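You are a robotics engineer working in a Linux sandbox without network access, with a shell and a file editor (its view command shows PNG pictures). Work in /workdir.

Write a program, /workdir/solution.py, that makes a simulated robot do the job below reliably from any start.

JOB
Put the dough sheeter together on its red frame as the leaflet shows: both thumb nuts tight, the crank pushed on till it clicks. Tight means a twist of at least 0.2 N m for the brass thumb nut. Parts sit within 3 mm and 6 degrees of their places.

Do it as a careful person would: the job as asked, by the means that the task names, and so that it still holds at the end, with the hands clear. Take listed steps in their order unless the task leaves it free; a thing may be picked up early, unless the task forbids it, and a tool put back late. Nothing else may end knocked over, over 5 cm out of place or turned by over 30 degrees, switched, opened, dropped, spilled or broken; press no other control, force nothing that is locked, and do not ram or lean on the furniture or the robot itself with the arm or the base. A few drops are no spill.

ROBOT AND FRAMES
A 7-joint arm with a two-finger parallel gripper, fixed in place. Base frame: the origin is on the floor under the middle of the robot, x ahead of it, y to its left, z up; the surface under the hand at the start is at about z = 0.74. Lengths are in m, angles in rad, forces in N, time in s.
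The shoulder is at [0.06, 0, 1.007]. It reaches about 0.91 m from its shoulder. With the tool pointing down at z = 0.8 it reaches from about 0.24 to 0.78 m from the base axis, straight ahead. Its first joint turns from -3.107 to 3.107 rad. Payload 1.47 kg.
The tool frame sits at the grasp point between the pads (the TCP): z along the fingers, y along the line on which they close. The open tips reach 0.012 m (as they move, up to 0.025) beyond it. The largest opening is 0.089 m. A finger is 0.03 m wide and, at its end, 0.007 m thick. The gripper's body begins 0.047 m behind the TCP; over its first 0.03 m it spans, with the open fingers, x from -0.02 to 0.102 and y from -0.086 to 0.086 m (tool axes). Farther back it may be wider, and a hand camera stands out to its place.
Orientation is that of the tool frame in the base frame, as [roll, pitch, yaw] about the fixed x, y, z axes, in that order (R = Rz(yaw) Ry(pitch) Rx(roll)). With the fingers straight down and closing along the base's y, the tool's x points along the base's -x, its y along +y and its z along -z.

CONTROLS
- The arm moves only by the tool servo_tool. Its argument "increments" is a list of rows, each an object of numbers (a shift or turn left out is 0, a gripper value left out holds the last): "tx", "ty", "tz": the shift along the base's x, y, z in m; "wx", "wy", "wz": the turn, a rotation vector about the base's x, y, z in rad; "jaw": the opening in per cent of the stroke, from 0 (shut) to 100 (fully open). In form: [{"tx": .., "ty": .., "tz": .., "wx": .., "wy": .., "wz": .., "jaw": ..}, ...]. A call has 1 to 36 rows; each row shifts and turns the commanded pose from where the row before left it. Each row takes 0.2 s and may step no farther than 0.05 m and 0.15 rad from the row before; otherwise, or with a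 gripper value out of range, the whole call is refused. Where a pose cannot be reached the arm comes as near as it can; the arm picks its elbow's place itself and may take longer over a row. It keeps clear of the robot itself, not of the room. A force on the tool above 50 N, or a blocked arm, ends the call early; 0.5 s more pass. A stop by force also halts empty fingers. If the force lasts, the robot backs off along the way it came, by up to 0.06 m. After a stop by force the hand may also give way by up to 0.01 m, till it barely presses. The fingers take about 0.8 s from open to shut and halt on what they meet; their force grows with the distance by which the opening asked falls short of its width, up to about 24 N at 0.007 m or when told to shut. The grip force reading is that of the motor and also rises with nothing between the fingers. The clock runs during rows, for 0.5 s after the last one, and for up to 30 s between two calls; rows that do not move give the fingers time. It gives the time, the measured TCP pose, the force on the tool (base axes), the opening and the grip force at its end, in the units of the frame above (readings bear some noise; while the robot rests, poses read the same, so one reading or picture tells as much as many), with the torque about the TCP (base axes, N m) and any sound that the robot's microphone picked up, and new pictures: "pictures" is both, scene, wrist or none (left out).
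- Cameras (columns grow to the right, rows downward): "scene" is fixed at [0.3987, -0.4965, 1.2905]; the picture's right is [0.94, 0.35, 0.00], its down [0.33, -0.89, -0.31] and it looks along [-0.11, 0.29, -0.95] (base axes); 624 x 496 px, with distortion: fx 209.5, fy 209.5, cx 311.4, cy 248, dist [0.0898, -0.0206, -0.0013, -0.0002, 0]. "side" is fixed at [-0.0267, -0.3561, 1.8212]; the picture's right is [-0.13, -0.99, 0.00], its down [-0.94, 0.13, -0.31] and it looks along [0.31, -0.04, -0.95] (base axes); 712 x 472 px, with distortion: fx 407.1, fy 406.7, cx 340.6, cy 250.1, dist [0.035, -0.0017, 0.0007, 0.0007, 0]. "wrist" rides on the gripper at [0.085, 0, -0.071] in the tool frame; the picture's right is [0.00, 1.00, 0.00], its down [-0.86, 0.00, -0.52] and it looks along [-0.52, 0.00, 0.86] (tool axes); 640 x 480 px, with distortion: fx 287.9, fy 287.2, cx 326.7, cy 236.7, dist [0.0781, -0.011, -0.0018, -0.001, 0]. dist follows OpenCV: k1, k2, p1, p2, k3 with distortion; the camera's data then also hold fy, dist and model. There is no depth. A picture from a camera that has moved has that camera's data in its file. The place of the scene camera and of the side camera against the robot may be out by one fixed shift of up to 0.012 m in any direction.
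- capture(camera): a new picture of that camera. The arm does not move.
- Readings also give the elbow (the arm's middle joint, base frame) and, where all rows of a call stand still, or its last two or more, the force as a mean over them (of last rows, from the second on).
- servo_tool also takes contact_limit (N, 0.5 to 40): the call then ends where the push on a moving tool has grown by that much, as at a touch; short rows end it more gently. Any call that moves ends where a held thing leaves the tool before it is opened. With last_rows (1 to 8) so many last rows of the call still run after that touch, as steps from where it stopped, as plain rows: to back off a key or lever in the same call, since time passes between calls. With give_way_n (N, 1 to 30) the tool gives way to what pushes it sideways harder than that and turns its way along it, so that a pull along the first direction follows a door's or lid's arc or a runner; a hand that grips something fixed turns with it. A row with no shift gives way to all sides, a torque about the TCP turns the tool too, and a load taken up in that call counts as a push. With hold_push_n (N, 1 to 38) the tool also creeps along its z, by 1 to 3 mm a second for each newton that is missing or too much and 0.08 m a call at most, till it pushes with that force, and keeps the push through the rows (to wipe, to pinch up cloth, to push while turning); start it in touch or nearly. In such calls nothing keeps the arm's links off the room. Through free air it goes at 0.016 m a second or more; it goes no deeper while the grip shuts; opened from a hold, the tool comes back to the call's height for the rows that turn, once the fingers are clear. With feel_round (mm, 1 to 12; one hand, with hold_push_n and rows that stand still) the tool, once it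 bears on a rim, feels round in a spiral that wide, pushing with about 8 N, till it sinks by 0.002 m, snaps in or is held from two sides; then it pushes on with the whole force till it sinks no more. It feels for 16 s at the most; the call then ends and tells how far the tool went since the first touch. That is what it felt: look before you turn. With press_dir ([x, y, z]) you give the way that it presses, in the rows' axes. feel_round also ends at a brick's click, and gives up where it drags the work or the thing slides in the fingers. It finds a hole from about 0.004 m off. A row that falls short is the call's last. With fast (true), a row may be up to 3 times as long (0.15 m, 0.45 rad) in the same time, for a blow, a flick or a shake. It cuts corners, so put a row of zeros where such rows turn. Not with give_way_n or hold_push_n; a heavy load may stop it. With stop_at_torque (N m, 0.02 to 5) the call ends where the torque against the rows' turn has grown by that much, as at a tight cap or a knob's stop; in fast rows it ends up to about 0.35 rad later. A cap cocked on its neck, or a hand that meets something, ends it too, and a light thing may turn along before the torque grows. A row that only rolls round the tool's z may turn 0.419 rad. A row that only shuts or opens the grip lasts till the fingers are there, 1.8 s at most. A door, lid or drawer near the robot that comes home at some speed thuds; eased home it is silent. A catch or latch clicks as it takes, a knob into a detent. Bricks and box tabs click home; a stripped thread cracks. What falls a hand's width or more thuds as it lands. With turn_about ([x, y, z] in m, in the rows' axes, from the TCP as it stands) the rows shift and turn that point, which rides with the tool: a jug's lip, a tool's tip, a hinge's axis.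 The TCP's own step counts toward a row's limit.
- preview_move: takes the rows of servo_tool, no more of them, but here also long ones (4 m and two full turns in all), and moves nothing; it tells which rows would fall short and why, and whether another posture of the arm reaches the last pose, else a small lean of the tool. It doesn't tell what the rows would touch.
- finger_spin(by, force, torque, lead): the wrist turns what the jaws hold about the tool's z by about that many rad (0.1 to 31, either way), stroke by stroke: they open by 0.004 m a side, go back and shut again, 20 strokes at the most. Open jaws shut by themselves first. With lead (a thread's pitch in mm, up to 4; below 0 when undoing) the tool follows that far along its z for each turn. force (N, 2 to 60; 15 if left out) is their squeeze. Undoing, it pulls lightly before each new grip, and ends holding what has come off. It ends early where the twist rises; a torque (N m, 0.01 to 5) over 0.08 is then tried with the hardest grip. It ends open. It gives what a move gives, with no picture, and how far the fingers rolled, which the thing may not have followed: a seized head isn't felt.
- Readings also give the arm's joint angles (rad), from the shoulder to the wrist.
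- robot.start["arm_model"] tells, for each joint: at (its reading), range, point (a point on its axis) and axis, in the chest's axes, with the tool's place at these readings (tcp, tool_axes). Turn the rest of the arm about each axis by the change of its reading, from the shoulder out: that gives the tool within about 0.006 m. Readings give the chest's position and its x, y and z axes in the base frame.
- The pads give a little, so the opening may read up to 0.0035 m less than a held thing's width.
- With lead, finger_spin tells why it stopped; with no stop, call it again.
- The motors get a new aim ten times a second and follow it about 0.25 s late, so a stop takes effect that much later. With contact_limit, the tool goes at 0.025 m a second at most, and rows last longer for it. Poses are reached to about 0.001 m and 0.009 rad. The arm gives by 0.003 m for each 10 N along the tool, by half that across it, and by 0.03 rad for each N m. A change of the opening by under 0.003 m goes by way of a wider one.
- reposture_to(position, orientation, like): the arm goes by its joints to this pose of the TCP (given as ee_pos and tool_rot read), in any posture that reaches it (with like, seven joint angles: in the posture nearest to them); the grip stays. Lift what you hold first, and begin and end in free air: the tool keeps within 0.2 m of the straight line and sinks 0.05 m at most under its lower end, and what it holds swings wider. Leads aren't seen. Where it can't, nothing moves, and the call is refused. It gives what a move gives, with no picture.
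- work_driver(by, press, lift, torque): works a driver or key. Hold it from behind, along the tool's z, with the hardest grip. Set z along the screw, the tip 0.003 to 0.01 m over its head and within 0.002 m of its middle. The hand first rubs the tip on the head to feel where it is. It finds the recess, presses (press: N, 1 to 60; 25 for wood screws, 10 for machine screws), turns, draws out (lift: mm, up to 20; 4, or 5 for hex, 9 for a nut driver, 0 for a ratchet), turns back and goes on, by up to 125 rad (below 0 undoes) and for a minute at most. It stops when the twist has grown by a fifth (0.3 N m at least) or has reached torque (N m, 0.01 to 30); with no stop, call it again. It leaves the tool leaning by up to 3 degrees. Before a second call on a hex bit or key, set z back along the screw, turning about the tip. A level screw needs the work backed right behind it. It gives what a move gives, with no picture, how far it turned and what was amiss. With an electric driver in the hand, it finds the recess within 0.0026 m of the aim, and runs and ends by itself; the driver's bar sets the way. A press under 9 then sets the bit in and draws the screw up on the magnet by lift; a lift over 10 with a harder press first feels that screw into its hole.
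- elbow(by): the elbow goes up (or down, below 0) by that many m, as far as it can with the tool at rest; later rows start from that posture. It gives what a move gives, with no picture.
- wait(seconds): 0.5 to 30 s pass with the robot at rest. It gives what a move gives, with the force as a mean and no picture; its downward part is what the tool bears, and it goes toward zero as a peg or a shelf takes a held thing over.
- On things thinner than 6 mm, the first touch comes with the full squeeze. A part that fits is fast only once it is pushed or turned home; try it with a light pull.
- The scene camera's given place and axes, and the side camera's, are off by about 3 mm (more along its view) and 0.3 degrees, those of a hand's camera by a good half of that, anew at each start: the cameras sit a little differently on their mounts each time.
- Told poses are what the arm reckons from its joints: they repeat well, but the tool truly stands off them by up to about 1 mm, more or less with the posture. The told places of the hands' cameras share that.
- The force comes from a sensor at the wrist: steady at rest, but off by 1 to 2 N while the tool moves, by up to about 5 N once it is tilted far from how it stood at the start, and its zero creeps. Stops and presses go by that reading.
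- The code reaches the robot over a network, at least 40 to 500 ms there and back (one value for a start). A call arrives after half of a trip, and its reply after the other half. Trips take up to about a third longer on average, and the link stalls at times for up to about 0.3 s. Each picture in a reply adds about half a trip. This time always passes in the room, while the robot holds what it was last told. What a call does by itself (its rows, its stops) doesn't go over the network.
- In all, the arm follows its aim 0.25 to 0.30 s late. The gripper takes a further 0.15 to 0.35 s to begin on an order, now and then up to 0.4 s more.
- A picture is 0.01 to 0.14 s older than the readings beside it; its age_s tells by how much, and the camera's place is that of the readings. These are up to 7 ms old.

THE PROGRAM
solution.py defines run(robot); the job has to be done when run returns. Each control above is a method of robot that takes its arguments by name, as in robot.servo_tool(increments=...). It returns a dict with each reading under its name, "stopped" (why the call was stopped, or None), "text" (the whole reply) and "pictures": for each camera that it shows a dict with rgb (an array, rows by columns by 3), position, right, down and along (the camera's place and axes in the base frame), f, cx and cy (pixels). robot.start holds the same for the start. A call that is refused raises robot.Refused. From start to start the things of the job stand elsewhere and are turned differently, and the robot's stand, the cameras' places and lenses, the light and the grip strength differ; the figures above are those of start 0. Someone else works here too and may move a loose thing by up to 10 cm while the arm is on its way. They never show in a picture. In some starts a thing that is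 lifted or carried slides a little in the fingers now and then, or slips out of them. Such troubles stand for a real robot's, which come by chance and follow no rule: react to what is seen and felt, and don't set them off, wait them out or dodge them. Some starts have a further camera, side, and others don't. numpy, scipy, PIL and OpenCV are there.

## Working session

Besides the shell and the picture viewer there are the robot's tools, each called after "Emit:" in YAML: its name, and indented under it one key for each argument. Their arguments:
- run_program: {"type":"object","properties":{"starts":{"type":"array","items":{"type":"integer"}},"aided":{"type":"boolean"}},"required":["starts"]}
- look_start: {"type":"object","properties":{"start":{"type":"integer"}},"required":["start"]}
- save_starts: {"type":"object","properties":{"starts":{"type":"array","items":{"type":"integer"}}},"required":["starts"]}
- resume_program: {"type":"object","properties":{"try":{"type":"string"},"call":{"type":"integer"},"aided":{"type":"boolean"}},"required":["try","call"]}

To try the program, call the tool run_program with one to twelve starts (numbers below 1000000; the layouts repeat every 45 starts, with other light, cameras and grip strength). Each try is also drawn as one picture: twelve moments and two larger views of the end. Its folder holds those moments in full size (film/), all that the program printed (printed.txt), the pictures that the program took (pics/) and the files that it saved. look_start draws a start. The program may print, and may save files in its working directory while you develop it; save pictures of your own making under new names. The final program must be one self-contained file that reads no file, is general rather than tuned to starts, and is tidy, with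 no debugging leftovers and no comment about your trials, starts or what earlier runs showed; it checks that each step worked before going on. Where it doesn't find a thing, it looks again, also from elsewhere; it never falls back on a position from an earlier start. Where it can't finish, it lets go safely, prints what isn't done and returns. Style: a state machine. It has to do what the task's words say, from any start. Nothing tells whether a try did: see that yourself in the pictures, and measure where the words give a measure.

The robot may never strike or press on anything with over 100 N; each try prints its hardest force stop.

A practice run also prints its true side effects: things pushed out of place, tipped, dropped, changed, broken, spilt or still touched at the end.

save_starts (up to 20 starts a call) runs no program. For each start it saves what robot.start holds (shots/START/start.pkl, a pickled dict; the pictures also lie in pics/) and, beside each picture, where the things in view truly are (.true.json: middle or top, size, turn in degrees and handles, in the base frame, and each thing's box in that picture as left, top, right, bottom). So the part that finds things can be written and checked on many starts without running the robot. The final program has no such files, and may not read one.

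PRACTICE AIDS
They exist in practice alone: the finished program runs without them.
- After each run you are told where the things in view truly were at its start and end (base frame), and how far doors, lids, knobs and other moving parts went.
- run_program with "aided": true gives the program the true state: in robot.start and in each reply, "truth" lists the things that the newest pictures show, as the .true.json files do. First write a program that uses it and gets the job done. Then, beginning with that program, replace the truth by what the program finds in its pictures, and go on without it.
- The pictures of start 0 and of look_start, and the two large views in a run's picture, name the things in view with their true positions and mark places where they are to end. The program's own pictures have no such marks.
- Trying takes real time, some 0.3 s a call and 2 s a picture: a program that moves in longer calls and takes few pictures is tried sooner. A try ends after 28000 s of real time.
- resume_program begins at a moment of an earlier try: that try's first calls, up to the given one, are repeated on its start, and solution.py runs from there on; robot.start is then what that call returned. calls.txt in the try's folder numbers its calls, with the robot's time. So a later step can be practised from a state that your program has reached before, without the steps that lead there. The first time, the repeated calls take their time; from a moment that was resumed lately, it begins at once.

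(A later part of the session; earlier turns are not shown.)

```bash
cd /workdir && sed -n 330,640p src/h_job.py
```

```text
        self.part, self.missing, self.searches = scene.things[-1], None, 0
        return self.choose

    def approach(self):
        """Looks at the part from just above its grasp."""
        part, pick = self.part, self.plan.pick
        top = apply(part.pose, part.shape.corners)[:, 2].max()
        hover = moved(pick.tool, (top + 0.035 - lowest(fingers_at(pick.opening), pick.tool)) * UP)
        self.travel(hover, pick.opening)
        self.move([hover], still=1, picture=True)
        view = self.arm.view()
        self.scene.things.remove(part)
        lyings = [shift(*-part.middle[:2]) @ part.pose]
        if part.kind is WHITE and abs(part.pose[2, 2]) > 0.99:
            lyings = part.kind.usual
        rating, place = self.scene.match(part.kind, part.middle, [view], lyings, 0.008)
        if part.kind is not WHITE:
            unturned = self.scene.match(part.kind, part.middle, [view], lyings, 0.008, np.radians(np.arange(-9, 10, 3)))
            rating, place = unturned if unturned[0] > rating - 0.05 else (rating, place)
        self.scene.things.append(part)
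        self.note("look", rating, twist_of(inv(part.pose) @ place) * 1000)
        if rating < 0.23:
            self.lose(fallen=False)
            raise Trouble("it is not where it was")
        turned_over = place[2, 2] * part.pose[2, 2] < -0.9
        part.pose = place
        if part.kind is DRIVE:
            rating, part.pose = self.scene.long_end(part, [view])
            for other in self.scene.loose(IDLER) if rating < 0.05 else []:
                part.pose, other.pose = other.pose, part.pose
                raise Trouble("this is the short roller")
        plan = self.planner.transfer(part, part.pose, self.alike_goals(self.plan.place.goal))
        if turned_over or not plan:
            self.part = None
            raise Trouble("it lies otherwise than it seemed")
        self.plan = plan
        change = twist_of(inv(pick.tool) @ self.plan.pick.tool)
        if np.linalg.norm(change[:3]) < 0.02 and np.linalg.norm(change[3:]) < 0.3:
            return self.grasp
        self.setbacks += 1
        return self.approach if self.setbacks <= MOST_SETBACKS else self.finish

    def grasp(self):
        arm, pick, grasp = self.arm, self.plan.pick, self.plan.grasp
        self.planner.spurned.append(grasp)
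        self.move([moved(pick.tool, (arm.tool[2, 3] - pick.tool[2, 3] - 0.02) * UP)], opening=pick.opening)
        self.move([pick.tool], step=0.005, contact_limit=8)
        arm.set_opening(0)
        if not self.holding():
            raise Trouble("the fingers did not close on the part")
        self.held = inv(grasp.pose)
        self.held[[0, 2], 3] += (inv(arm.tool) @ pick.tool)[[0, 2], 3]
        self.place, self.misfits = self.plan.place, 0
        self.move([moved(arm.tool, 0.01 * UP), moved(arm.tool, 0.04 * UP)], step=[0.005, 0.015], still=1, picture=True)
        return self.carry

    def holding(self):
        width = self.plan.grasp.width
        return max(0.0004, width - 0.005) < self.arm.opening < width + 0.003

    # ------------------------------------------------------------ states: putting it in place

    def carry(self):
        """Takes the part to its goal, or to a free spot where it no longer sits well in the fingers."""
        part, planner = self.part, self.planner
        if not self.holding():
            raise Trouble("it left the fingers")
        self.see_held(self.arm.view())
        grasp = Grasp(inv(self.held), self.plan.grasp.width, 0.0)
        goals = self.alike_goals(self.goal)
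        slide = twist_of(self.held @ self.plan.grasp.pose)
        if self.misfits >= 2:
            place = None
        elif self.misfits == 0 and np.linalg.norm(slide[:3]) < 0.002 and np.linalg.norm(slide[3:]) < 0.03:
            place = self.place
        else:
            place = planner.placing(part, grasp, goals, slack=0.002)
        for spot in [] if place else planner.free_spots(part):
            place = place or planner.placing(part, grasp, planner.stages(part.kind, spot, LOOK_ALIKES[part.kind]),
                                             slack=0.007)
        if not place:
            raise Trouble("there is no place for it as it is held")
        self.place = place
        staging = self.goal.seat is None
        room = 0.025 if part.kind is CRANK else 0.01
        self.travel(self.target(0.03 if staging else self.step.entry + room), picture=True)
        return self.set_down if staging else self.align

    def set_down(self):
        """Puts the part on the table, to be taken afresh."""
        self.see_held(self.arm.view())
        self.arm.follow([self.target(0.006), self.target(-0.004)], step=[0.005, 0.001], contact_limit=3)
        if not self.holding() or self.height() > 0.008:
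            self.scene.mark_taken(apply(self.goal.pose, self.part.shape.middle))
            self.misfits = 2
            raise Trouble("it did not reach the table")
        return self.release

    def align(self):
        arm = self.arm
        for _ in range(3):
            view = arm.view()
            self.see_held(view)
            self.see_frame([view])
            target = self.target(self.step.entry + 0.005)
            near = np.linalg.norm((target - arm.tool)[:3, 3]) < 0.02
            self.note("miss", self.miss())
            self.move([target], step=0.005, still=1, picture=not near, contact_limit=8)
            if near:
                break
        return {FEED: self.lean_in, NUT: self.start_nut, CRANK: self.push_on}.get(self.part.kind, self.insert)

    def lower(self, heights, steps, limit=6):
        """Brings the part toward its seat till it touches."""
        self.arm.follow([self.target(height) for height in heights], step=steps, contact_limit=limit, give_way_n=3)
        self.note("lower", self.miss())
        if not self.holding():
            raise Trouble("it left the fingers")

    def feel(self, push):
        """Feels round on a rim for the way in, then eases the push."""
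        for options in (dict(hold_push_n=push, feel_round=3), dict(hold_push_n=1)):
            self.arm.follow([], still=4, press_dir=(-self.out).tolist(), **options)
            self.note("felt", self.miss())

    def insert(self):
        entry = self.step.entry
        self.lower([entry + 0.002, entry - 0.003, 0.003, -0.003], [0.005, 0.001, 0.005, 0.001])
        if 0.003 < self.height() < entry + 0.005:
            self.feel(8)
        if self.height() > 0.003:
            raise Trouble("it did not reach its seat")
        return self.release

    def lean_in(self):
        """Sets a feed table into its pockets corner first, so that their rims guide it."""
        near = np.sign(inv(self.held)[0, 3]) or 1.0
        outer = -np.sign((inv(self.goal.pose) @ self.frame.pose)[1, 3])
        corner = shift(*FEED_CORNER * [near, outer])
        self.arm.follow([self.goal.pose @ corner @ pose(np.multiply(offset, MM) * [near, outer, 1],
                                                        (-outer * across, near * along, 0)) @ inv(self.held @ corner)
                         for offset, along, across in LEAN_IN], step=0.002, contact_limit=8)
        self.note("leant", self.miss())
        self.lower([-0.003], 0.001)
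        if self.height() > 0.003:
            raise Trouble("it did not reach its seat")
        return self.release

    def start_nut(self):
        """Sets the nut on the start of its thread."""
        arm, entry = self.arm, self.step.entry
        self.lower([entry + 0.002, 0.003], [0.003, 0.001], 3)
        if entry - 0.003 < self.height() < entry + 0.005:
            self.feel(5)
        if self.height() > entry - 0.003:
            raise Trouble("it did not go onto its stud")
        foot = (arm.tool @ self.held)[:3, 3]
        self.round_nut = shift(*foot) @ rot_z(heading(arm.tool[:3, 1]) + np.pi / 2) @ shift(z=NUT_TO_TOOL) @ DOWN
        arm.set_opening(self.place.opening)
        self.leave_part(self.tighten)
        return self.tighten

    def tighten(self):
        """Turns the nut down till the twist rises to the torque."""
        arm = self.arm
        if np.linalg.norm((arm.tool - self.round_nut)[:3, 3]) > 0.025:
            self.travel(moved(self.round_nut, 0.04 * UP), self.place.opening)
        self.move([self.round_nut], step=0.003, still=1, contact_limit=6)
        for _ in range(6):
            stopped = arm.spin(by=20, lead=THREAD_PITCH_MM, torque=NUT_TORQUE)
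            self.note("spun", (arm.tool[:3, 3] - self.part.pose[:3, 3] - NUT_TO_TOOL * UP) * 1000)
            if stopped and "rose to the torque" in stopped:
                self.pending = self.check
                self.withdraw()
                return self.check
            if arm.tool[2, 3] < self.part.pose[2, 3] + NUT_TO_TOOL - 0.001:
                arm.rise_to(self.part.pose[2, 3] + NUT_TO_TOOL + 0.002)
        self.setbacks += 2
        raise Trouble("it does not get tight")

    def push_on(self):
        """Pushes the crank onto the roller's end till it clicks."""
        entry, self.arm.sounds = self.step.entry, ""
        self.lower([entry + 0.002, -0.004], [0.003, 0.001], 5)
        if not self.clicked() and 0.004 < self.height() < entry + 0.005:
            self.feel(6)
        for limit in (8, 15):
            if not self.clicked() and self.height() < entry - 0.003:
                self.lower([-0.006], 0.001, limit)
        if not self.clicked() and not self.holds_fast():
            raise Trouble("it did not click")
        return self.release

    def clicked(self):
        return self.height() < 0.004 and any(sound in self.arm.sounds for sound in ("snap", "click"))

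    def holds_fast(self):
        """Tries the part with a light pull."""
        return self.height() < 0.003 and self.arm.follow([self.target(0.008)], step=0.001, contact_limit=3) is not None

    def leave_part(self, pending):
        """From now on the part counts as standing at its goal, and the work goes on with the pending state."""
        self.part.pose, self.part.seat = self.goal.pose, self.goal.seat
        self.held, self.pending = None, pending
        self.planner.spurned.clear()

    def withdraw(self):
        back = [moved(self.arm.tool, length * self.out) for length in (0.01, 0.04)]
        above = moved(back[1], max(0.0, CLEAR_HEIGHT - back[1][2, 3]) * UP)
        self.move(back + [above], step=[0.005, 0.015, 0.02], still=1, picture=True)

    def release(self):
        self.arm.follow([], still=3, give_way_n=2)
        self.arm.set_opening(self.place.opening)
        self.leave_part(None if self.goal.seat is None else self.tick_off if self.part.kind is CRANK else self.check)
        self.withdraw()
        return self.pending or self.choose

    def sitting(self, part, views):
        """How well the pictures bear out the part in its seat; and another pose near it, if that fits them better."""
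        blockers, out = self.scene.blockers(part), way_out(part, Goal(part.pose, 0.0, part.seat))
        seated = backing(part.shape, fit(part.shape, part.pose, views, spread(0.001, 0.02), blockers), views, blockers)
        others = [fit(part.shape, moved(part.pose, height * out), views, spread(0.003, 0.1), blockers, (5, 4, 3, 2, 2, 1.5))
                  for height in np.arange(0, self.step.entry + 0.004, 0.004)]
        rating, other = max(((backing(part.shape, T, views, blockers).rating, T) for T in others), key=first)
        off = twist_of(inv(part.pose) @ other)
        self.note("check", np.array([seated.rating, rating]), off * 1000, seated.amount)
        astray = np.linalg.norm(off[:3]) > 0.003 or np.linalg.norm(off[3:]) > 0.1
        return seated.rating, other if astray and rating > max(0.25, seated.rating + 0.08) else None

    def check(self):
        """Sees that the part sits in its seat, from several sides where one picture leaves a doubt."""
        part, views = self.part, [self.arm.view()]
        self.see_frame(views)
        rating, other = self.sitting(part, views)
        if rating < 0.25 or other is not None:
            rating, other = self.sitting(part, views + self.look_round(part.middle, 0.97))
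        if part.kind is NUT:
            if other is not None:
                self.pending = self.tighten
                raise Trouble("it is not down on the bridge")
        elif other is not None:
            part.pose, part.seat, self.pending = other, None, None
            raise Trouble("it does not sit in its seat")
        elif rating < 0.12:
            self.lose(fallen=True)
            raise Trouble("it does not show in its seat")
        return self.tick_off

    def tick_off(self):
        seats = self.step.seats
        seats.pop(int(np.argmin([np.linalg.norm((self.part.seat - seat)[:2, 3]) for seat in seats])))
        self.setbacks, self.pending = 0, None
        return self.choose

    def finish(self):
        """Says what is left undone, and lifts the hand clear."""
        left = [f"{len(step.seats)} x {step.kind.name}" for step in self.steps if step.seats]
        print("not done: " + ", ".join(left) if left else "the sheeter is put together")
        self.arm.rise_to(TABLE_Z + 0.3)
        return None

    # ------------------------------------------------------------ states: after a setback

    def recover(self):
        """Gets the hand clear, then takes the work up again from what is known."""
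        arm = self.arm
        if self.held is not None:
            self.part.pose = arm.tool @ self.held
            if self.holding():
                self.misfits += 1 if self.setbacks <= MOST_SETBACKS else 2
                arm.follow([moved(arm.tool, np.clip(self.step.entry + 0.008 - self.height(), 0, 0.1) * self.out)], step=0.005)
            else:
                self.lose(fallen=True)
        if self.held is None and self.plan and arm.opening < self.plan.pick.opening - 0.004:
            arm.set_opening(self.plan.grasp.width + 0.008)
        arm.rise_to(CLEAR_HEIGHT, 0.015)
        arm.straighten()
        if not self.frame_seen:
            return self.find_frame if self.frame else self.survey
        if self.held is not None:
            return self.carry
        if self.setbacks > MOST_SETBACKS:
            return self.finish
        return self.pending or (self.find if self.missing else self.choose)

    def find_frame(self):
        frame, scene = self.frame, self.scene
        views = self.look_round(frame.middle, 1.0)
        everything, scene.things = scene.things, [t for t in scene.things if t.seat is None and t is not frame]
        yaws = np.radians(np.arange(-45, 46, 3))
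        rating, place = scene.match(FRAME, frame.middle, views, [shift(*-frame.middle[:2]) @ frame.pose], 0.13, yaws)
        scene.things = everything
        if rating < 0.15:
            raise Trouble("the frame does not show")
        self.set_frame(place)
        return self.recover

    def give_up(self):
        """Lowers what is still held till it rests on something, and opens the fingers."""
        if self.held is not None:
            self.arm.follow([moved(self.arm.tool, (TABLE_Z - self.arm.tool[2, 3]) * UP)], step=0.005, contact_limit=3)
            self.arm.set_opening(self.arm.opening + 0.008)
        return self.finish


def run(robot):
    Job(robot).run()
```

```bash
cd /workdir && cat src/e_scene.py
```

```text
# ---------------------------------------------------------------- the things on the table

STRAIGHT, ACROSS, HALF_TURN = np.eye(4), rot_z(np.pi / 2), rot_z(np.pi)
UPSIDE_DOWN, ON_SIDE, ON_END = rot_x(np.pi), rot_x(np.pi / 2), rot_y(np.pi / 2)


class Kind:
    """What a sort of thing looks like, and how it lies: as laid out (usual), or after a fall (tumbled)."""

    def __init__(self, name, solids, tint, spacing=2.0, period=np.pi, turns=(STRAIGHT,), tumbles=(), raised=0.0):
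        self.name, self.shape, self.tint, self.period = name, Shape(solids, spacing), tint, period
        self.usual = [shift(z=raised) @ self.lying(turn) for turn in turns]
        self.tumbled = [self.lying(turn) for turn in (*turns, *tumbles)]

    def lying(self, turn):
        """The pose, so turned, that lies on the table with its middle over the origin."""
        corners = apply(turn, self.shape.corners)
        low, high = corners.min(axis=0), corners.max(axis=0)
        return shift(*(-(low + high)[:2] / 2), TABLE_Z - low[2]) @ turn

    def span_of_yaws(self, lying):
        """How far the thing, lying so, can be turned before it looks the same again."""
        return max(0.0, self.period - 0.01) if abs(lying[2, 2]) > 0.99 else 2 * np.pi


FRAME = Kind("frame", frame_solids(), "red")
LEAFLET = Kind("leaflet", leaflet_solids(), "any", 5, 2 * np.pi)
REST = Kind("roller rest", rest_solids(), "brown")
TIN = Kind("tin", [rod(2, (0, 0), [(0, 90), (110, 90)], 48)], "green", 5, 0.0)
TRAY = Kind("crumb tray", tray_solids(), "yellow", tumbles=(UPSIDE_DOWN, ON_SIDE, ON_END))
WHITE = Kind("white block", block_solids(20, False), "any", 1, turns=(STRAIGHT, UPSIDE_DOWN), tumbles=(ON_SIDE, ON_END))
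BLUE = Kind("blue block", block_solids(31.5, True), "blue", 1, tumbles=(ON_SIDE, ON_END))
DRIVE = Kind("long drive roller", roller_solids(True), "any", period=2 * np.pi, raised=0.0077)
IDLER = Kind("short roller", roller_solids(False), "any", raised=0.0077)
FEED = Kind("feed table", table_solids(), "any", tumbles=(UPSIDE_DOWN, ON_SIDE, ON_END))
BRIDGE = Kind("top bridge", bridge_solids(), "red", tumbles=(UPSIDE_DOWN, rot_x(2.4)))
NUT = Kind("thumb nut", nut_solids(), "yellow", 1, 0.0, tumbles=(UPSIDE_DOWN, ON_SIDE))
CRANK = Kind("crank", crank_solids(), "any", 1.5, 2 * np.pi, tumbles=(ON_SIDE, inv(ON_SIDE), ON_END))
DRIVE_END = Shape([rod(0, (0, 0), [(90, 5), (99.6, 5)], 24), roller_solids(True)[-1]], 1)


class Thing:
    """A thing's pose in the base frame and, once it is fitted, its seat on the frame."""

    def __init__(self, kind, place):
        self.kind, self.shape, self.pose = kind, kind.shape, place
        self.seat = None

    @property
    def middle(self):
        return apply(self.pose, self.shape.middle)


class Scene:
    """What is known to stand where, and the search for it in pictures."""

    def __init__(self, views):
        self.things, self.log = [], []
        self.chroma = np.median(np.vstack([v.chroma[(blur(v.steepness, 3) < 4) & v.clear][::20] for v in views]), axis=0)
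        self.top, self.bare = np.zeros((2, *MAP_SIZE[::-1]), np.uint8)
        self.map_table(views)

    def merged(self, views, images, z):
        """The mean of the views' images on the table's map."""
        seen = sum(view.from_above(view.clear, z) for view in views)
        return sum(view.from_above(image, z) for view, image in zip(views, images)) / np.maximum(seen, 1)

    def map_table(self, views):
        """Adds the wide stretches of bare surface to the known table top."""
        bare = self.merged(views, [view.tint("bare", self.chroma) for view in views], TABLE_Z) > 0.6
        bare = cv2.morphologyEx(bare.astype(np.uint8), cv2.MORPH_OPEN, disc(5))
        _, labels, stats, _ = cv2.connectedComponentsWithStats(bare, connectivity=4)
        wide = np.isin(labels, 1 + np.flatnonzero(stats[1:, 4] * MAP_CELL ** 2 > 0.04))
        self.bare[wide] = 1
        if wide.any():
            cv2.fillConvexPoly(self.top, cv2.convexHull(cv2.findNonZero(self.top | wide)), 1)

    def mark_taken(self, spot):
        cv2.circle(self.bare, ((spot[:2] - MAP_CORNER) / MAP_CELL).astype(int).tolist(), 15, 0, -1)

    def blockers(self, thing=None, middle=None):
        """The other things near enough to hide some of this one."""
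        middle = thing.middle if middle is None else middle
        return [(t.shape, t.pose) for t in self.things
                if t is not thing and np.linalg.norm(t.middle - middle) < t.shape.radius + 0.18]

    def seeds(self, kind, views, level, most):
        """Spots where the kind's colour gathers and no known thing accounts for it."""
        images = []
        for view in views:
            image = view.tint(kind.tint, self.chroma)
            for thing in self.things:
                mask = view.silhouette(thing.shape, thing.pose, 4)
                if thing.kind.tint not in ("any", kind.tint):
                    mask &= cv2.dilate(view.tint(thing.kind.tint, self.chroma), disc(2)) + view.dark > 0.2
                    mask |= view.silhouette(thing.shape, thing.pose, 4) & ~view.silhouette(thing.shape, thing.pose)
                image[mask] = 0
            images.append(image)
        width = np.sort(kind.shape.high - kind.shape.low)[1:].mean() / 3.5
        cue = self.merged(views, images, level)
        cue = (blur(cue * self.top, width / MAP_CELL) - 0.8 * blur(cue, 2.5 * width / MAP_CELL)) * self.top
        rows, columns = np.nonzero((cue == cv2.dilate(cue, disc(3))) & (cue > 0.08))
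        order = np.argsort(-cue[rows, columns])[:most]
        return MAP_CORNER + np.c_[columns[order], rows[order]] * MAP_CELL

    def rating(self, kind, T, views, blockers):
        """How well the pictures bear out such a thing at T: about 0 by chance, up to 0.9."""
        total, shown = 0.0, 0.3
        for view in views:
            edges, share, _ = view.support(kind.shape, T, blockers)
            pixels = view.pixels(apply(T, kind.shape.inner))
            pixels = pixels[view.at(view.clear, pixels)]
            colour = view.at(view.tint(kind.tint, self.chroma), pixels).mean() - 0.5 if len(pixels) else 0.0
            total, shown = total + share * (edges + 0.4 * colour), shown + share
        return total / shown

    def match(self, kind, spot, views, lyings, span=None, yaws=None):
        """The best (rating, pose) for a further thing of this kind round a spot of the table."""
        shape, middle = kind.shape, np.r_[spot[:2], TABLE_Z + 0.02]
        views = [view for view in views if view.covers(middle, shape.radius)]
        views = sorted(views, key=lambda view: np.linalg.norm(view.pixels(middle) - view.centre))[:3]
        step = float(np.clip(shape.radius / 25, 0.0015, 0.006))
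        given = yaws is not None
        if not given:
            yaws = np.linspace(0, 2 * np.pi, 2 * round(np.pi * shape.radius / step / 1.7), endpoint=False)
        tints = [view.tint(kind.tint, self.chroma) for view in views]
        blockers = self.blockers(middle=middle)
        results = [(-np.inf, -1.0, np.eye(4))]
        for lying in lyings:
            grid = grid_of(span or 0.005 + 0.4 * shape.radius, step)
            for other, place in blockers:
                centres = grid + apply(shift(*spot[:2]) @ lying, shape.middle)
                grid = grid[other.depth(apply(inv(place), centres)) < 0]
            if not views or len(grid) == 0:
                continue
            starts = [shift(*spot[:2]) @ rot_z(yaw) @ lying for yaw in yaws if yaw <= kind.span_of_yaws(lying) or given]
            for _, T in scan(shape, starts, views, grid, step, tints)[:3]:
                reach = max(2.0, step * views[0].focal[0] / np.linalg.norm(views[0].eye - middle))
                T = fit(shape, T, views, level_freedom(T), blockers, (reach, reach, 2, 1.5, 1.5))
                supports = [view.support(shape, T, blockers) for view in views]
                results.append((sum(s.rating * s.amount for s in supports), self.rating(kind, T, views, blockers), T))
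        top = max(rating for _, rating, _ in results)
        return max((item for item in results if item[1] > top - 0.15), key=first)[1:]

    def search(self, kind, count, views, least):
        """Adds up to count further things of this kind, and gives them."""
        lyings = kind.usual
        level = apply(lyings[0], kind.shape.inner)[:, 2].mean()
        found, tried, spare, reach = [], {}, 3, 0.4
        while len(found) < count:
            for spot in self.seeds(kind, views, level, count + spare):
                if all(np.linalg.norm(spot - other) > 0.006 for other in tried):
                    tried[tuple(spot)] = self.match(kind, spot, views, lyings, 0.005 + reach * kind.shape.radius)
            good = {spot: rating for spot, (rating, T) in tried.items() if rating > least and self.has_room(kind, T)}
            if spare < 10 and max(good.values(), default=0) < 0.4:
                spare, reach, tried = 10, 0.8, {spot: tried[spot] for spot in good}
            elif good:
                self.log.append((kind, sorted(good.values())[::-1]))
                found.append(self.add(kind, tried.pop(max(good, key=good.get))[1]))
            else:
                break
        return found

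    def has_room(self, kind, T):
        """Whether such a thing at T would stand clear of the known ones."""
        return not any(gap(kind.shape, T, thing.shape, thing.pose) < -0.005 or thing.kind is kind
                       and np.linalg.norm(apply(T, kind.shape.middle) - thing.middle) < 0.015 for thing in self.things)

    def levels(self, spot):
        """The heights over the table of the surfaces at a spot on which something could lie."""
        heights = np.arange(0.0005, 0.17, 0.001)
        points = np.c_[np.tile(spot[:2], (len(heights), 1)), TABLE_Z + heights]
        solid = np.any([t.shape.depth(apply(inv(t.pose), points)) > -0.0005 for t in self.things], axis=0)
        return [heights[n] - 0.0005 for n in range(len(heights) - 15)
                if (n == 0 or solid[n - 1]) and not solid[n:n + 15].any()]

    def search_fallen(self, kind, views, near):
        """The best (rating, pose) for a thing that lies anyhow, on the table or on other things."""
        def tries(spots):
            for spot in spots:
                lyings = [shift(z=level) @ lying for level in self.levels(spot) for lying in kind.tumbled]
                T = self.match(kind, spot, views, lyings)[1]
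                blockers = self.blockers(middle=apply(T, kind.shape.middle))
                loose = fit(kind.shape, T, views, spread(0.005, 0.2), blockers, (5, 4, 3, 3, 2, 2, 1.5, 1.5))
                for place, doubt in ((T, 0.0), (loose, 0.04)):
                    if self.has_room(kind, place) and lowest(kind.shape, place) > TABLE_Z - 0.003:
                        yield self.rating(kind, place, views, blockers) - doubt, place

        level = TABLE_Z + min(kind.shape.high - kind.shape.low) / 2
        spots = np.vstack([self.seeds(kind, views, level + lift, 5) for lift in (0.0, 0.012)])
        spots = [spot for n, spot in enumerate(spots) if all(np.linalg.norm(spot - other) > 0.008 for other in spots[:n])]
        best = max(tries(spots), key=first, default=(0.0, None))
        if best[0] < 0.35:
            spots = near[:2] + grid_of(0.09, 0.008 + 0.55 * kind.shape.radius)[:, :2]
            best = max([best, *tries(spots)], key=first)
        return best

    def add(self, kind, place):
        """Lists a thing; the table round it then counts as free of unknown things."""
        self.things.append(Thing(kind, place))
        cells = cv2.convexHull(((apply(place, kind.shape.corners)[:, :2] - MAP_CORNER) / MAP_CELL).astype(np.int32))
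        cv2.fillConvexPoly(self.bare, cells, 1)
        cv2.polylines(self.bare, [cells], True, 1, round((0.04 + min(kind.shape.high[2], 0.06)) / MAP_CELL))
        self.bare &= self.top
        return self.things[-1]

    def loose(self, kind):
        return [thing for thing in self.things if thing.kind is kind and thing.seat is None]

    def find_parts(self, views):
        """Adds what is still unknown of the things laid out; tells whether all parts are known."""
        counts = {TIN: 1, BRIDGE: 1, TRAY: 1, BLUE: 2, NUT: 2, DRIVE: 1, IDLER: 1, REST: 1, FEED: 2, CRANK: 1, WHITE: 4}
        for kind, count in counts.items():
            if kind is DRIVE:
                self.find_rollers([roller for roller in (DRIVE, IDLER) if not self.loose(roller)], views)
            elif kind is not IDLER:
                self.search(kind, count - len(self.loose(kind)), views, least=0.15 if kind in (TIN, REST) else 0.3)
        return all(len(self.loose(kind)) >= count for kind, count in counts.items() if kind not in (TIN, REST))

    def find_leaflet(self, views, beyond):
        """The leaflet stands somewhere beyond this point, seen from the robot."""
        results = []
        for bearing in heading(beyond) + np.radians([-30, -15, 0, 15, 30]):
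            spot = beyond[:2] + 0.25 * np.array([np.cos(bearing), np.sin(bearing)])
            results.append(self.match(LEAFLET, spot, views, LEAFLET.usual, 0.12,
                                      bearing + np.radians(np.arange(-7, 8, 1.75))))
        rating, T = max(results, key=first)
        self.log.append((LEAFLET, [rating]))
        if rating > 0.3:
            self.add(LEAFLET, T)

    def long_end(self, roller, views):
        """The better (rating, pose) for the drive roller's long end at one end of this roller."""
        options = []
        for T in (roller.pose, roller.pose @ HALF_TURN):
            marks = np.array([view.support(DRIVE_END, T, [(IDLER.shape, T)] + self.blockers(roller)) for view in views])
            options.append((marks[:, 0] @ marks[:, 1] / (marks[:, 1].sum() + 0.3), T))
        return max(options, key=first)

    def find_rollers(self, wanted, views):
        """Finds rollers by their bodies, then tells the long one by its end."""
        rollers = self.search(IDLER, len(wanted), views, least=0.2)
        if DRIVE in wanted and rollers:
            rating, T, roller = max(((*self.long_end(roller, views), roller) for roller in rollers), key=first)
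            self.log.append((DRIVE, [rating]))
            if rating > 0 or len(rollers) == len(wanted):
                self.things.remove(roller)
                self.add(DRIVE, T)
```

```bash
cd /workdir && cat src/d_vision.py
```

```text
# ---------------------------------------------------------------- pictures

Outline = collections.namedtuple("Outline", "index pixels normals weights share")
Support = collections.namedtuple("Support", "rating share amount")

EDGE_BY_CHANCE = 30
MAP_CORNER, MAP_CELL, MAP_SIZE = np.array([-0.5, -1.05]), 0.003, (540, 700)


@functools.cache
def undistortion(lens, size):
    fx, fy, cx, cy = lens[:4]
    K = np.array([[fx, 0, cx], [0, fy, cy], [0, 0, 1]])
    return cv2.initUndistortRectifyMap(K, np.array(lens[4:]), None, K, size, cv2.CV_32F)


def blur(image, sigma):
    return cv2.GaussianBlur(image, (0, 0), sigma)


def disc(radius):
    return cv2.getStructuringElement(cv2.MORPH_ELLIPSE, (2 * radius + 1, 2 * radius + 1))


def ramp(values, low, high):
    return np.clip((values - low) / (high - low), 0, 1)


class View:
    """A picture of the hand camera, freed of distortion, with the camera's pose."""

    def __init__(self, picture, camera_error, tool, opening):
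        lens = (picture["f"], picture["fy"], picture["cx"], picture["cy"], *np.ravel(picture["dist"]).tolist())
        self.height, self.width = picture["rgb"].shape[:2]
        columns, rows = undistortion(lens, (self.width, self.height))
        self.focal, self.centre = np.array(lens[:2]), np.array(lens[2:4])
        self.image = blur(cv2.remap(picture["rgb"].astype(np.float32), columns, rows, cv2.INTER_CUBIC), 0.5)
        inside = (columns > 1) & (columns < self.width - 2) & (rows > 1) & (rows < 0.92 * self.height)
        self.usable = cv2.erode(inside.astype(np.uint8), disc(3), borderValue=0) > 0
        self.told = pose(picture["position"])
        self.told[:3, :3] = Rotation.from_matrix(
            np.array([picture["right"], picture["down"], picture["along"]]).T).as_matrix()
        self.pose = self.told @ camera_error
        self.tool, self.hand = tool, fingers_at(opening)
        self.tints, self.widened = {}, {}

    @property
    def eye(self):
        return self.pose[:3, 3]

    def pixels(self, points):
        local = apply(inv(self.pose), points)
        return local[..., :2] / np.maximum(local[..., 2:], 0.005) * self.focal + self.centre

    def cells(self, points, offsets):
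        """The column and row of each point under each offset, held to the picture's border."""
        x, y, z = (apply(inv(self.pose), points).T.astype(np.float32)[:, None, :]
                   + (offsets @ self.pose[:3, :3]).T.astype(np.float32)[:, :, None])
        z = np.maximum(z, 0.005)
        return [np.clip(c / z * np.float32(self.focal[k]) + np.float32(self.centre[k] + 0.5), 0, size - 1).astype(int)
                for k, (c, size) in enumerate(((x, self.width), (y, self.height)))]

    def on_level(self, pixels, z):
        """Where the rays through these pixels meet the height z."""
        flat = (np.atleast_2d(pixels) - self.centre) / self.focal
        rays = np.c_[flat, np.ones(len(flat))] @ self.pose[:3, :3].T
        return self.eye + rays * (z - self.eye[2]) / np.minimum(rays[:, 2:], -0.05)

    def at(self, image, pixels):
        """The image's values at these pixels, and 0 outside it."""
        u, v = np.round(pixels).astype(int).T
        inside = (u >= 0) & (u < self.width) & (v >= 0) & (v < self.height)
        return image[v * inside, u * inside] * inside

    def covers(self, point, radius):
        """Whether a good part of a ball round the point shows."""
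        ring = point + 0.6 * radius * np.array([[0, 0, 0], [1, 0, 0], [-1, 0, 0], [0, 1, 0], [0, -1, 0]])
        return self.at(self.clear, self.pixels(ring)).sum() >= 2

    def silhouette(self, shape, T, grow=0):
        mask = np.zeros((self.height, self.width), np.uint8)
        for solid in shape.solids:
            points = apply(T, solid)
            if apply(inv(self.pose), points)[:, 2].min() > 0.005:
                cv2.fillConvexPoly(mask, cv2.convexHull(self.pixels(points).round().astype(np.int32)), 1)
        return cv2.dilate(mask, disc(grow)) > 0

    def clear(self):
        """The pixels that the hand does not cover."""
        return self.usable & ~self.silhouette(self.hand, self.tool, 4)

    def slopes(self):
        smooth = blur(self.image, 0.5)
        return [cv2.Sobel(smooth, cv2.CV_32F, dx, 1 - dx, scale=1 / 8) for dx in (1, 0)]

    def steepness(self):
        return np.sqrt(sum(slope ** 2 for slope in self.slopes()).sum(axis=2))

    def edge_maps(self):
        """For each of twelve directions, how well each pixel passes for an edge across it, in per cent."""
        gx, gy = self.slopes()
        xx, xy, yy = ((a * b).sum(axis=2) for a, b in ((gx, gx), (gx, gy), (gy, gy)))
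        maps = []
        for angle in np.arange(12) * np.pi / 12:
            c, s = np.float32(np.cos(angle)), np.float32(np.sin(angle))
            square = np.maximum(c * c * xx + 2 * c * s * xy + s * s * yy, 0)
            across, along = np.sqrt(square), np.sqrt(np.maximum(xx + yy - square, 0))
            line = cv2.line(np.zeros((3, 3), np.uint8), (round(1 - c), round(1 - s)), (round(1 + c), round(1 + s)), 1)
            crest = across / (cv2.dilate(across, line) + 1e-3)
            straight = ramp(across / (across + along + 1e-3), 0.55, 0.75)
            maps.append((100 * ramp(across, 2.5, 9) * straight * ramp(crest, 0.45, 0.9) + 0.5).astype(np.uint8))
        return np.array(maps)

    def evidence(self, grow):
        """The edge maps, widened: above 0 for an edge, below 0 for none, 0 where nothing shows."""
        if grow not in self.widened:
            kernel = np.ones((grow + 1, grow + 1), np.uint8)
            maps = np.array([cv2.dilate(m, kernel) for m in self.edge_maps], np.int8)
            self.widened = dict(list(self.widened.items())[-1:]) | {grow: (maps - EDGE_BY_CHANCE) * self.clear}
        return self.widened[grow]

    def chroma(self):
        logs = np.log(np.maximum(blur(self.image, 0.8), 0) + 4)
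        return logs[..., [0, 2]] - logs[..., [1]]

    def dark(self):
        brightness = self.image.max(axis=2)
        return cv2.dilate((brightness < 0.3 * np.median(brightness)).astype(np.float32), disc(2))

    def tint(self, name, table_chroma):
        """How well each pixel goes with a colour, judged against that of the table."""
        if name not in self.tints:
            red, blue = np.moveaxis(self.chroma - table_chroma, 2, 0)
            if name == "red":
                fit_ = ramp(red, 0.45, 0.6) * ramp(blue, -0.25, -0.15)
            elif name == "blue":
                fit_ = ramp(blue - red, 0.4, 0.6) * ramp(blue, 0.2, 0.3)
            elif name == "yellow":
                fit_ = ramp(-blue, 0.4, 0.55)
            elif name == "brown":
                fit_ = ramp(red, 0.12, 0.2) * ramp(-blue, 0.05, 0.12) * ramp(blue, -0.6, -0.45)
            elif name == "green":
                fit_ = ramp(-red, 0.25, 0.4) * ramp(-blue, -0.25, -0.15)
            elif name == "bare":
                fit_ = (blur(np.hypot(red, blue), 1.5) < 0.06) & (blur(self.steepness, 1.5) < 5.5)
            else:
                busy = cv2.morphologyEx((self.steepness > 9).astype(np.float32), cv2.MORPH_CLOSE, disc(3))
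                fit_ = np.maximum(busy, ramp(blur(np.hypot(red, blue), 1.0), 0.05, 0.1))
            self.tints[name] = (fit_ * self.clear).astype(np.float16)
        return self.tints[name].astype(np.float32)

    def from_above(self, image, z):
        """The image laid on the height z, in the cells of the table's map."""
        seen = inv(self.pose) @ shift(*MAP_CORNER, z)
        K = np.array([[self.focal[0], 0, self.centre[0]], [0, self.focal[1], self.centre[1]], [0, 0, 1]])
        H = K @ np.c_[seen[:3, :2] * MAP_CELL, seen[:3, 3]]
        flat = cv2.warpPerspective(image.astype(np.float32), H, MAP_SIZE, flags=cv2.WARP_INVERSE_MAP | 1)
        return flat * (np.add.outer(H[2, 1] * np.arange(MAP_SIZE[1]), H[2, 0] * np.arange(MAP_SIZE[0])) > -H[2, 2])

    def outline(self, shape, T, blockers=(), most=900):
        """The shape's edge points that show in the picture."""
        index = shape.edges_seen(apply(inv(T), self.eye), most)
        points = apply(T, shape.points[index])
        pixels = self.pixels(points)
        keep = self.at(self.usable, pixels) & ((points - self.eye) @ self.pose[:3, 2] > 0.03)
        for other, place, margin in [(self.hand, self.tool, 0.0015)] + [(s, P, -2e-4) for s, P in blockers]:
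            if keep.any():
                keep[keep] = ~other.hides(apply(inv(place), points[keep]), apply(inv(place), self.eye), margin)
        share = keep.sum() / max(len(keep), 1)
        index, points, pixels = index[keep], points[keep], pixels[keep]
        along = self.pixels(points + shape.lengths[index, None] * shape.tangents[index] @ T[:3, :3].T) - pixels
        lengths = np.linalg.norm(along, axis=1) + 1e-9
        return Outline(index, pixels, along[:, ::-1] * [1, -1] / lengths[:, None], np.minimum(lengths / 4, 1), share)

    def nearest_edges(self, pixels, normals, reach):
        """How far along each normal the picture's nearest edge lies, and how strong it is."""
        steps = np.arange(-reach - 1.5, reach + 1.51, 0.5)
        line = pixels[:, None] + normals[:, None] * steps[None, :, None]
        profile = 0
        for aside in (-1.5, 0, 1.5):
            spots = (line + aside * (normals[:, ::-1] * [-1, 1])[:, None]).astype(np.float32)
            profile = profile + cv2.remap(self.image, spots[..., 0], spots[..., 1], cv2.INTER_CUBIC) / 3
        slope, steps = np.linalg.norm(profile[:, 2:] - profile[:, :-2], axis=2), steps[2:-2]
        before, here, after = slope[:, :-2], slope[:, 1:-1], slope[:, 2:]
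        merit = (here >= np.maximum(before, after)) * np.minimum(here, 25) * np.exp(-(steps / reach) ** 2)
        pick = np.arange(len(pixels)), merit.argmax(axis=1)
        a, b, c = before[pick], here[pick], after[pick]
        offsets = steps[pick[1]] + np.clip(0.25 * (a - c) / np.minimum(a - 2 * b + c, -1e-6), -0.5, 0.5)
        return offsets, b * (merit[pick] > 0)

    def equations(self, shape, T, blockers, reach):
        """The normal equations for a small (shift, turn) of T in its own axes."""
        index, pixels, normals, weights, _ = self.outline(shape, T, blockers)
        if len(index) == 0:
            return np.zeros((6, 6)), np.zeros(6)
        offsets, strengths = self.nearest_edges(pixels, normals, reach)
        weights = weights * ramp(strengths, 3, 13) / (1 + (offsets / (0.35 * reach)) ** 2)
        seen = inv(self.pose) @ T
        local = apply(seen, shape.points[index])
        flat = normals * self.focal / local[:, 2:]
        pull = np.c_[flat, -np.sum(flat * local[:, :2], axis=1) / local[:, 2]] @ seen[:3, :3]
        J = np.c_[pull, np.cross(shape.points[index], pull)]
        return J.T @ (J * weights[:, None]), J.T @ (weights * offsets)

    def support(self, shape, T, blockers=()):
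        """How far above chance the picture bears out the edges that show, their share of all, and their amount."""
        _, pixels, normals, weights, share = self.outline(shape, T, blockers)
        if len(pixels) < 8:
            return Support(0.0, 0.0, 0.0)
        offsets, _ = self.nearest_edges(pixels, normals, 2)
        u, v = np.round(pixels + normals * np.clip(offsets, -0.8, 0.8)[:, None]).astype(int).T
        found = np.average(self.edge_maps[direction_bins(normals), v, u], weights=weights)
        return Support((float(found) - EDGE_BY_CHANCE) / 100, share, weights.sum())


def direction_bins(normals):
    return np.round(np.arctan2(normals[:, 1], normals[:, 0]) * 12 / np.pi).astype(int) % 12


def spread(shifts, turns, axes=np.eye(4)):
    """Prior weights for a pose that is unsure by these shifts and turns; axes is that pose in their frame."""
    carry = adjoint(axes)
    return carry.T @ np.diag(np.r_[np.broadcast_to(shifts, 3), np.broadcast_to(turns, 3)] ** -2.0) @ carry


def level_freedom(T):
    """Prior weights for a thing that can only slide and turn on a level surface."""
    return spread((0.01, 0.01, 1e-4), (1e-3, 1e-3, 0.3), moved(T, -T[:3, 3]))


def fit(shape, start, views, prior, blockers=(), reaches=(3, 2, 2, 1.5, 1.5)):
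    """The pose near start at which the shape's edges lie on those in the pictures."""
    T = start
    for reach in reaches:
        H, g = prior.copy(), -prior @ twist_of(inv(start) @ T)
        for view in views:
            dH, dg = view.equations(shape, T, blockers, reach)
            H, g = H + dH, g + dg
        step = np.linalg.solve(H, g)
        T = T @ pose(step[:3], step[3:])
    return T


def backing(shape, T, views, blockers=()):
    """The support of several pictures taken together."""
    rating, share, amount = np.array([view.support(shape, T, blockers) for view in views]).T
    return Support(rating @ amount / max(amount.sum(), 1e-6), share.max(), amount.sum())


def calibrate(shape, start, views):
    """Fits the camera's offset on its mount together with one thing's pose; gives both."""
    views = [view for view in views if view.covers(apply(start, shape.middle), shape.radius)]
    starts = [start @ rot_z(yaw) for yaw in np.linspace(-0.016, 0.016, 5)]
    seen = [fit(shape, scan(shape, starts, [view], grid_of(0.009, 0.001), 0.001)[0][1], [view],
                spread(0.004, (0.004, 0.004, 0.05))) for view in views]
    T, error = start, np.eye(4)
    prior = np.zeros((12, 12))
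    prior[:6, :6], prior[6:, 6:] = level_freedom(start), spread((0.002, 0.002, 0.005), 0.004)
    for reach in (2, 3, 3, 2, 2, 1.5, 1.5):
        H, g = prior.copy(), -prior @ np.r_[twist_of(inv(start) @ T), twist_of(error)]
        for view, place in zip(views, seen):
            view.pose = view.told @ error
            dH, dg = view.equations(shape, place, (), reach)
            dg = dg + dH @ twist_of(inv(T) @ place)
            carry = -adjoint(inv(T) @ view.pose)
            slack = dH @ carry @ np.linalg.inv(carry.T @ dH @ carry + spread(0.0004, 0.001)) @ carry.T
            both = np.c_[np.eye(6), carry]
            H, g = H + both.T @ (dH - slack @ dH) @ both, g + both.T @ (dg - slack @ dg)
        step = np.linalg.solve(H, g)
        T, error = T @ pose(step[:3], step[3:6]), error @ pose(step[6:9], step[9:])
        seen = [T] * len(views)
    return T, error


def grid_of(span, step, axes=((1, 0, 0), (0, 1, 0))):
    """Offsets that fill a disc in the plane of two axes."""
    line = np.arange(-round(span / step), round(span / step) + 1) * step
    return np.array([(a, b) for a in line for b in line if np.hypot(a, b) <= span + step / 2]) @ np.array(axes)


def scan(shape, starts, views, grid, step, tints=None, blockers=()):
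    """Tries each start under each offset of the grid; gives each one's best (score, pose), best first."""
    found = []
    for T in starts:
        edges, colour, shown = np.zeros((3, len(grid)))
        for n, view in enumerate(views):
            index = shape.edges_seen(apply(inv(T), view.eye), 220)
            if blockers:
                index = view.outline(shape, T, blockers, 400)[0]
            if len(index) < 8:
                continue
            points = apply(T, shape.points[index])
            along = view.pixels(points + 1e-4 * shape.tangents[index] @ T[:3, :3].T) - view.pixels(points)
            distance = np.median(np.linalg.norm(points - view.eye, axis=1))
            maps = view.evidence(int(np.clip(round(step * view.focal[0] / distance), 1, 12)))
            u, v = view.cells(points, grid)
            edges += maps[direction_bins(along[:, ::-1] * [1, -1]), v, u].mean(axis=1) / 100
            shown += view.clear[v, u].mean(axis=1)
            if tints:
                u, v = view.cells(apply(T, shape.inner[:30]), grid)
                colour += ((tints[n][v, u] - 0.5) * view.clear[v, u]).mean(axis=1)
        scores = (edges + 0.4 * colour) / (shown + 0.3)
        found.append((scores.max(), moved(T, grid[scores.argmax()])))
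    return sorted(found, key=first, reverse=True)
```

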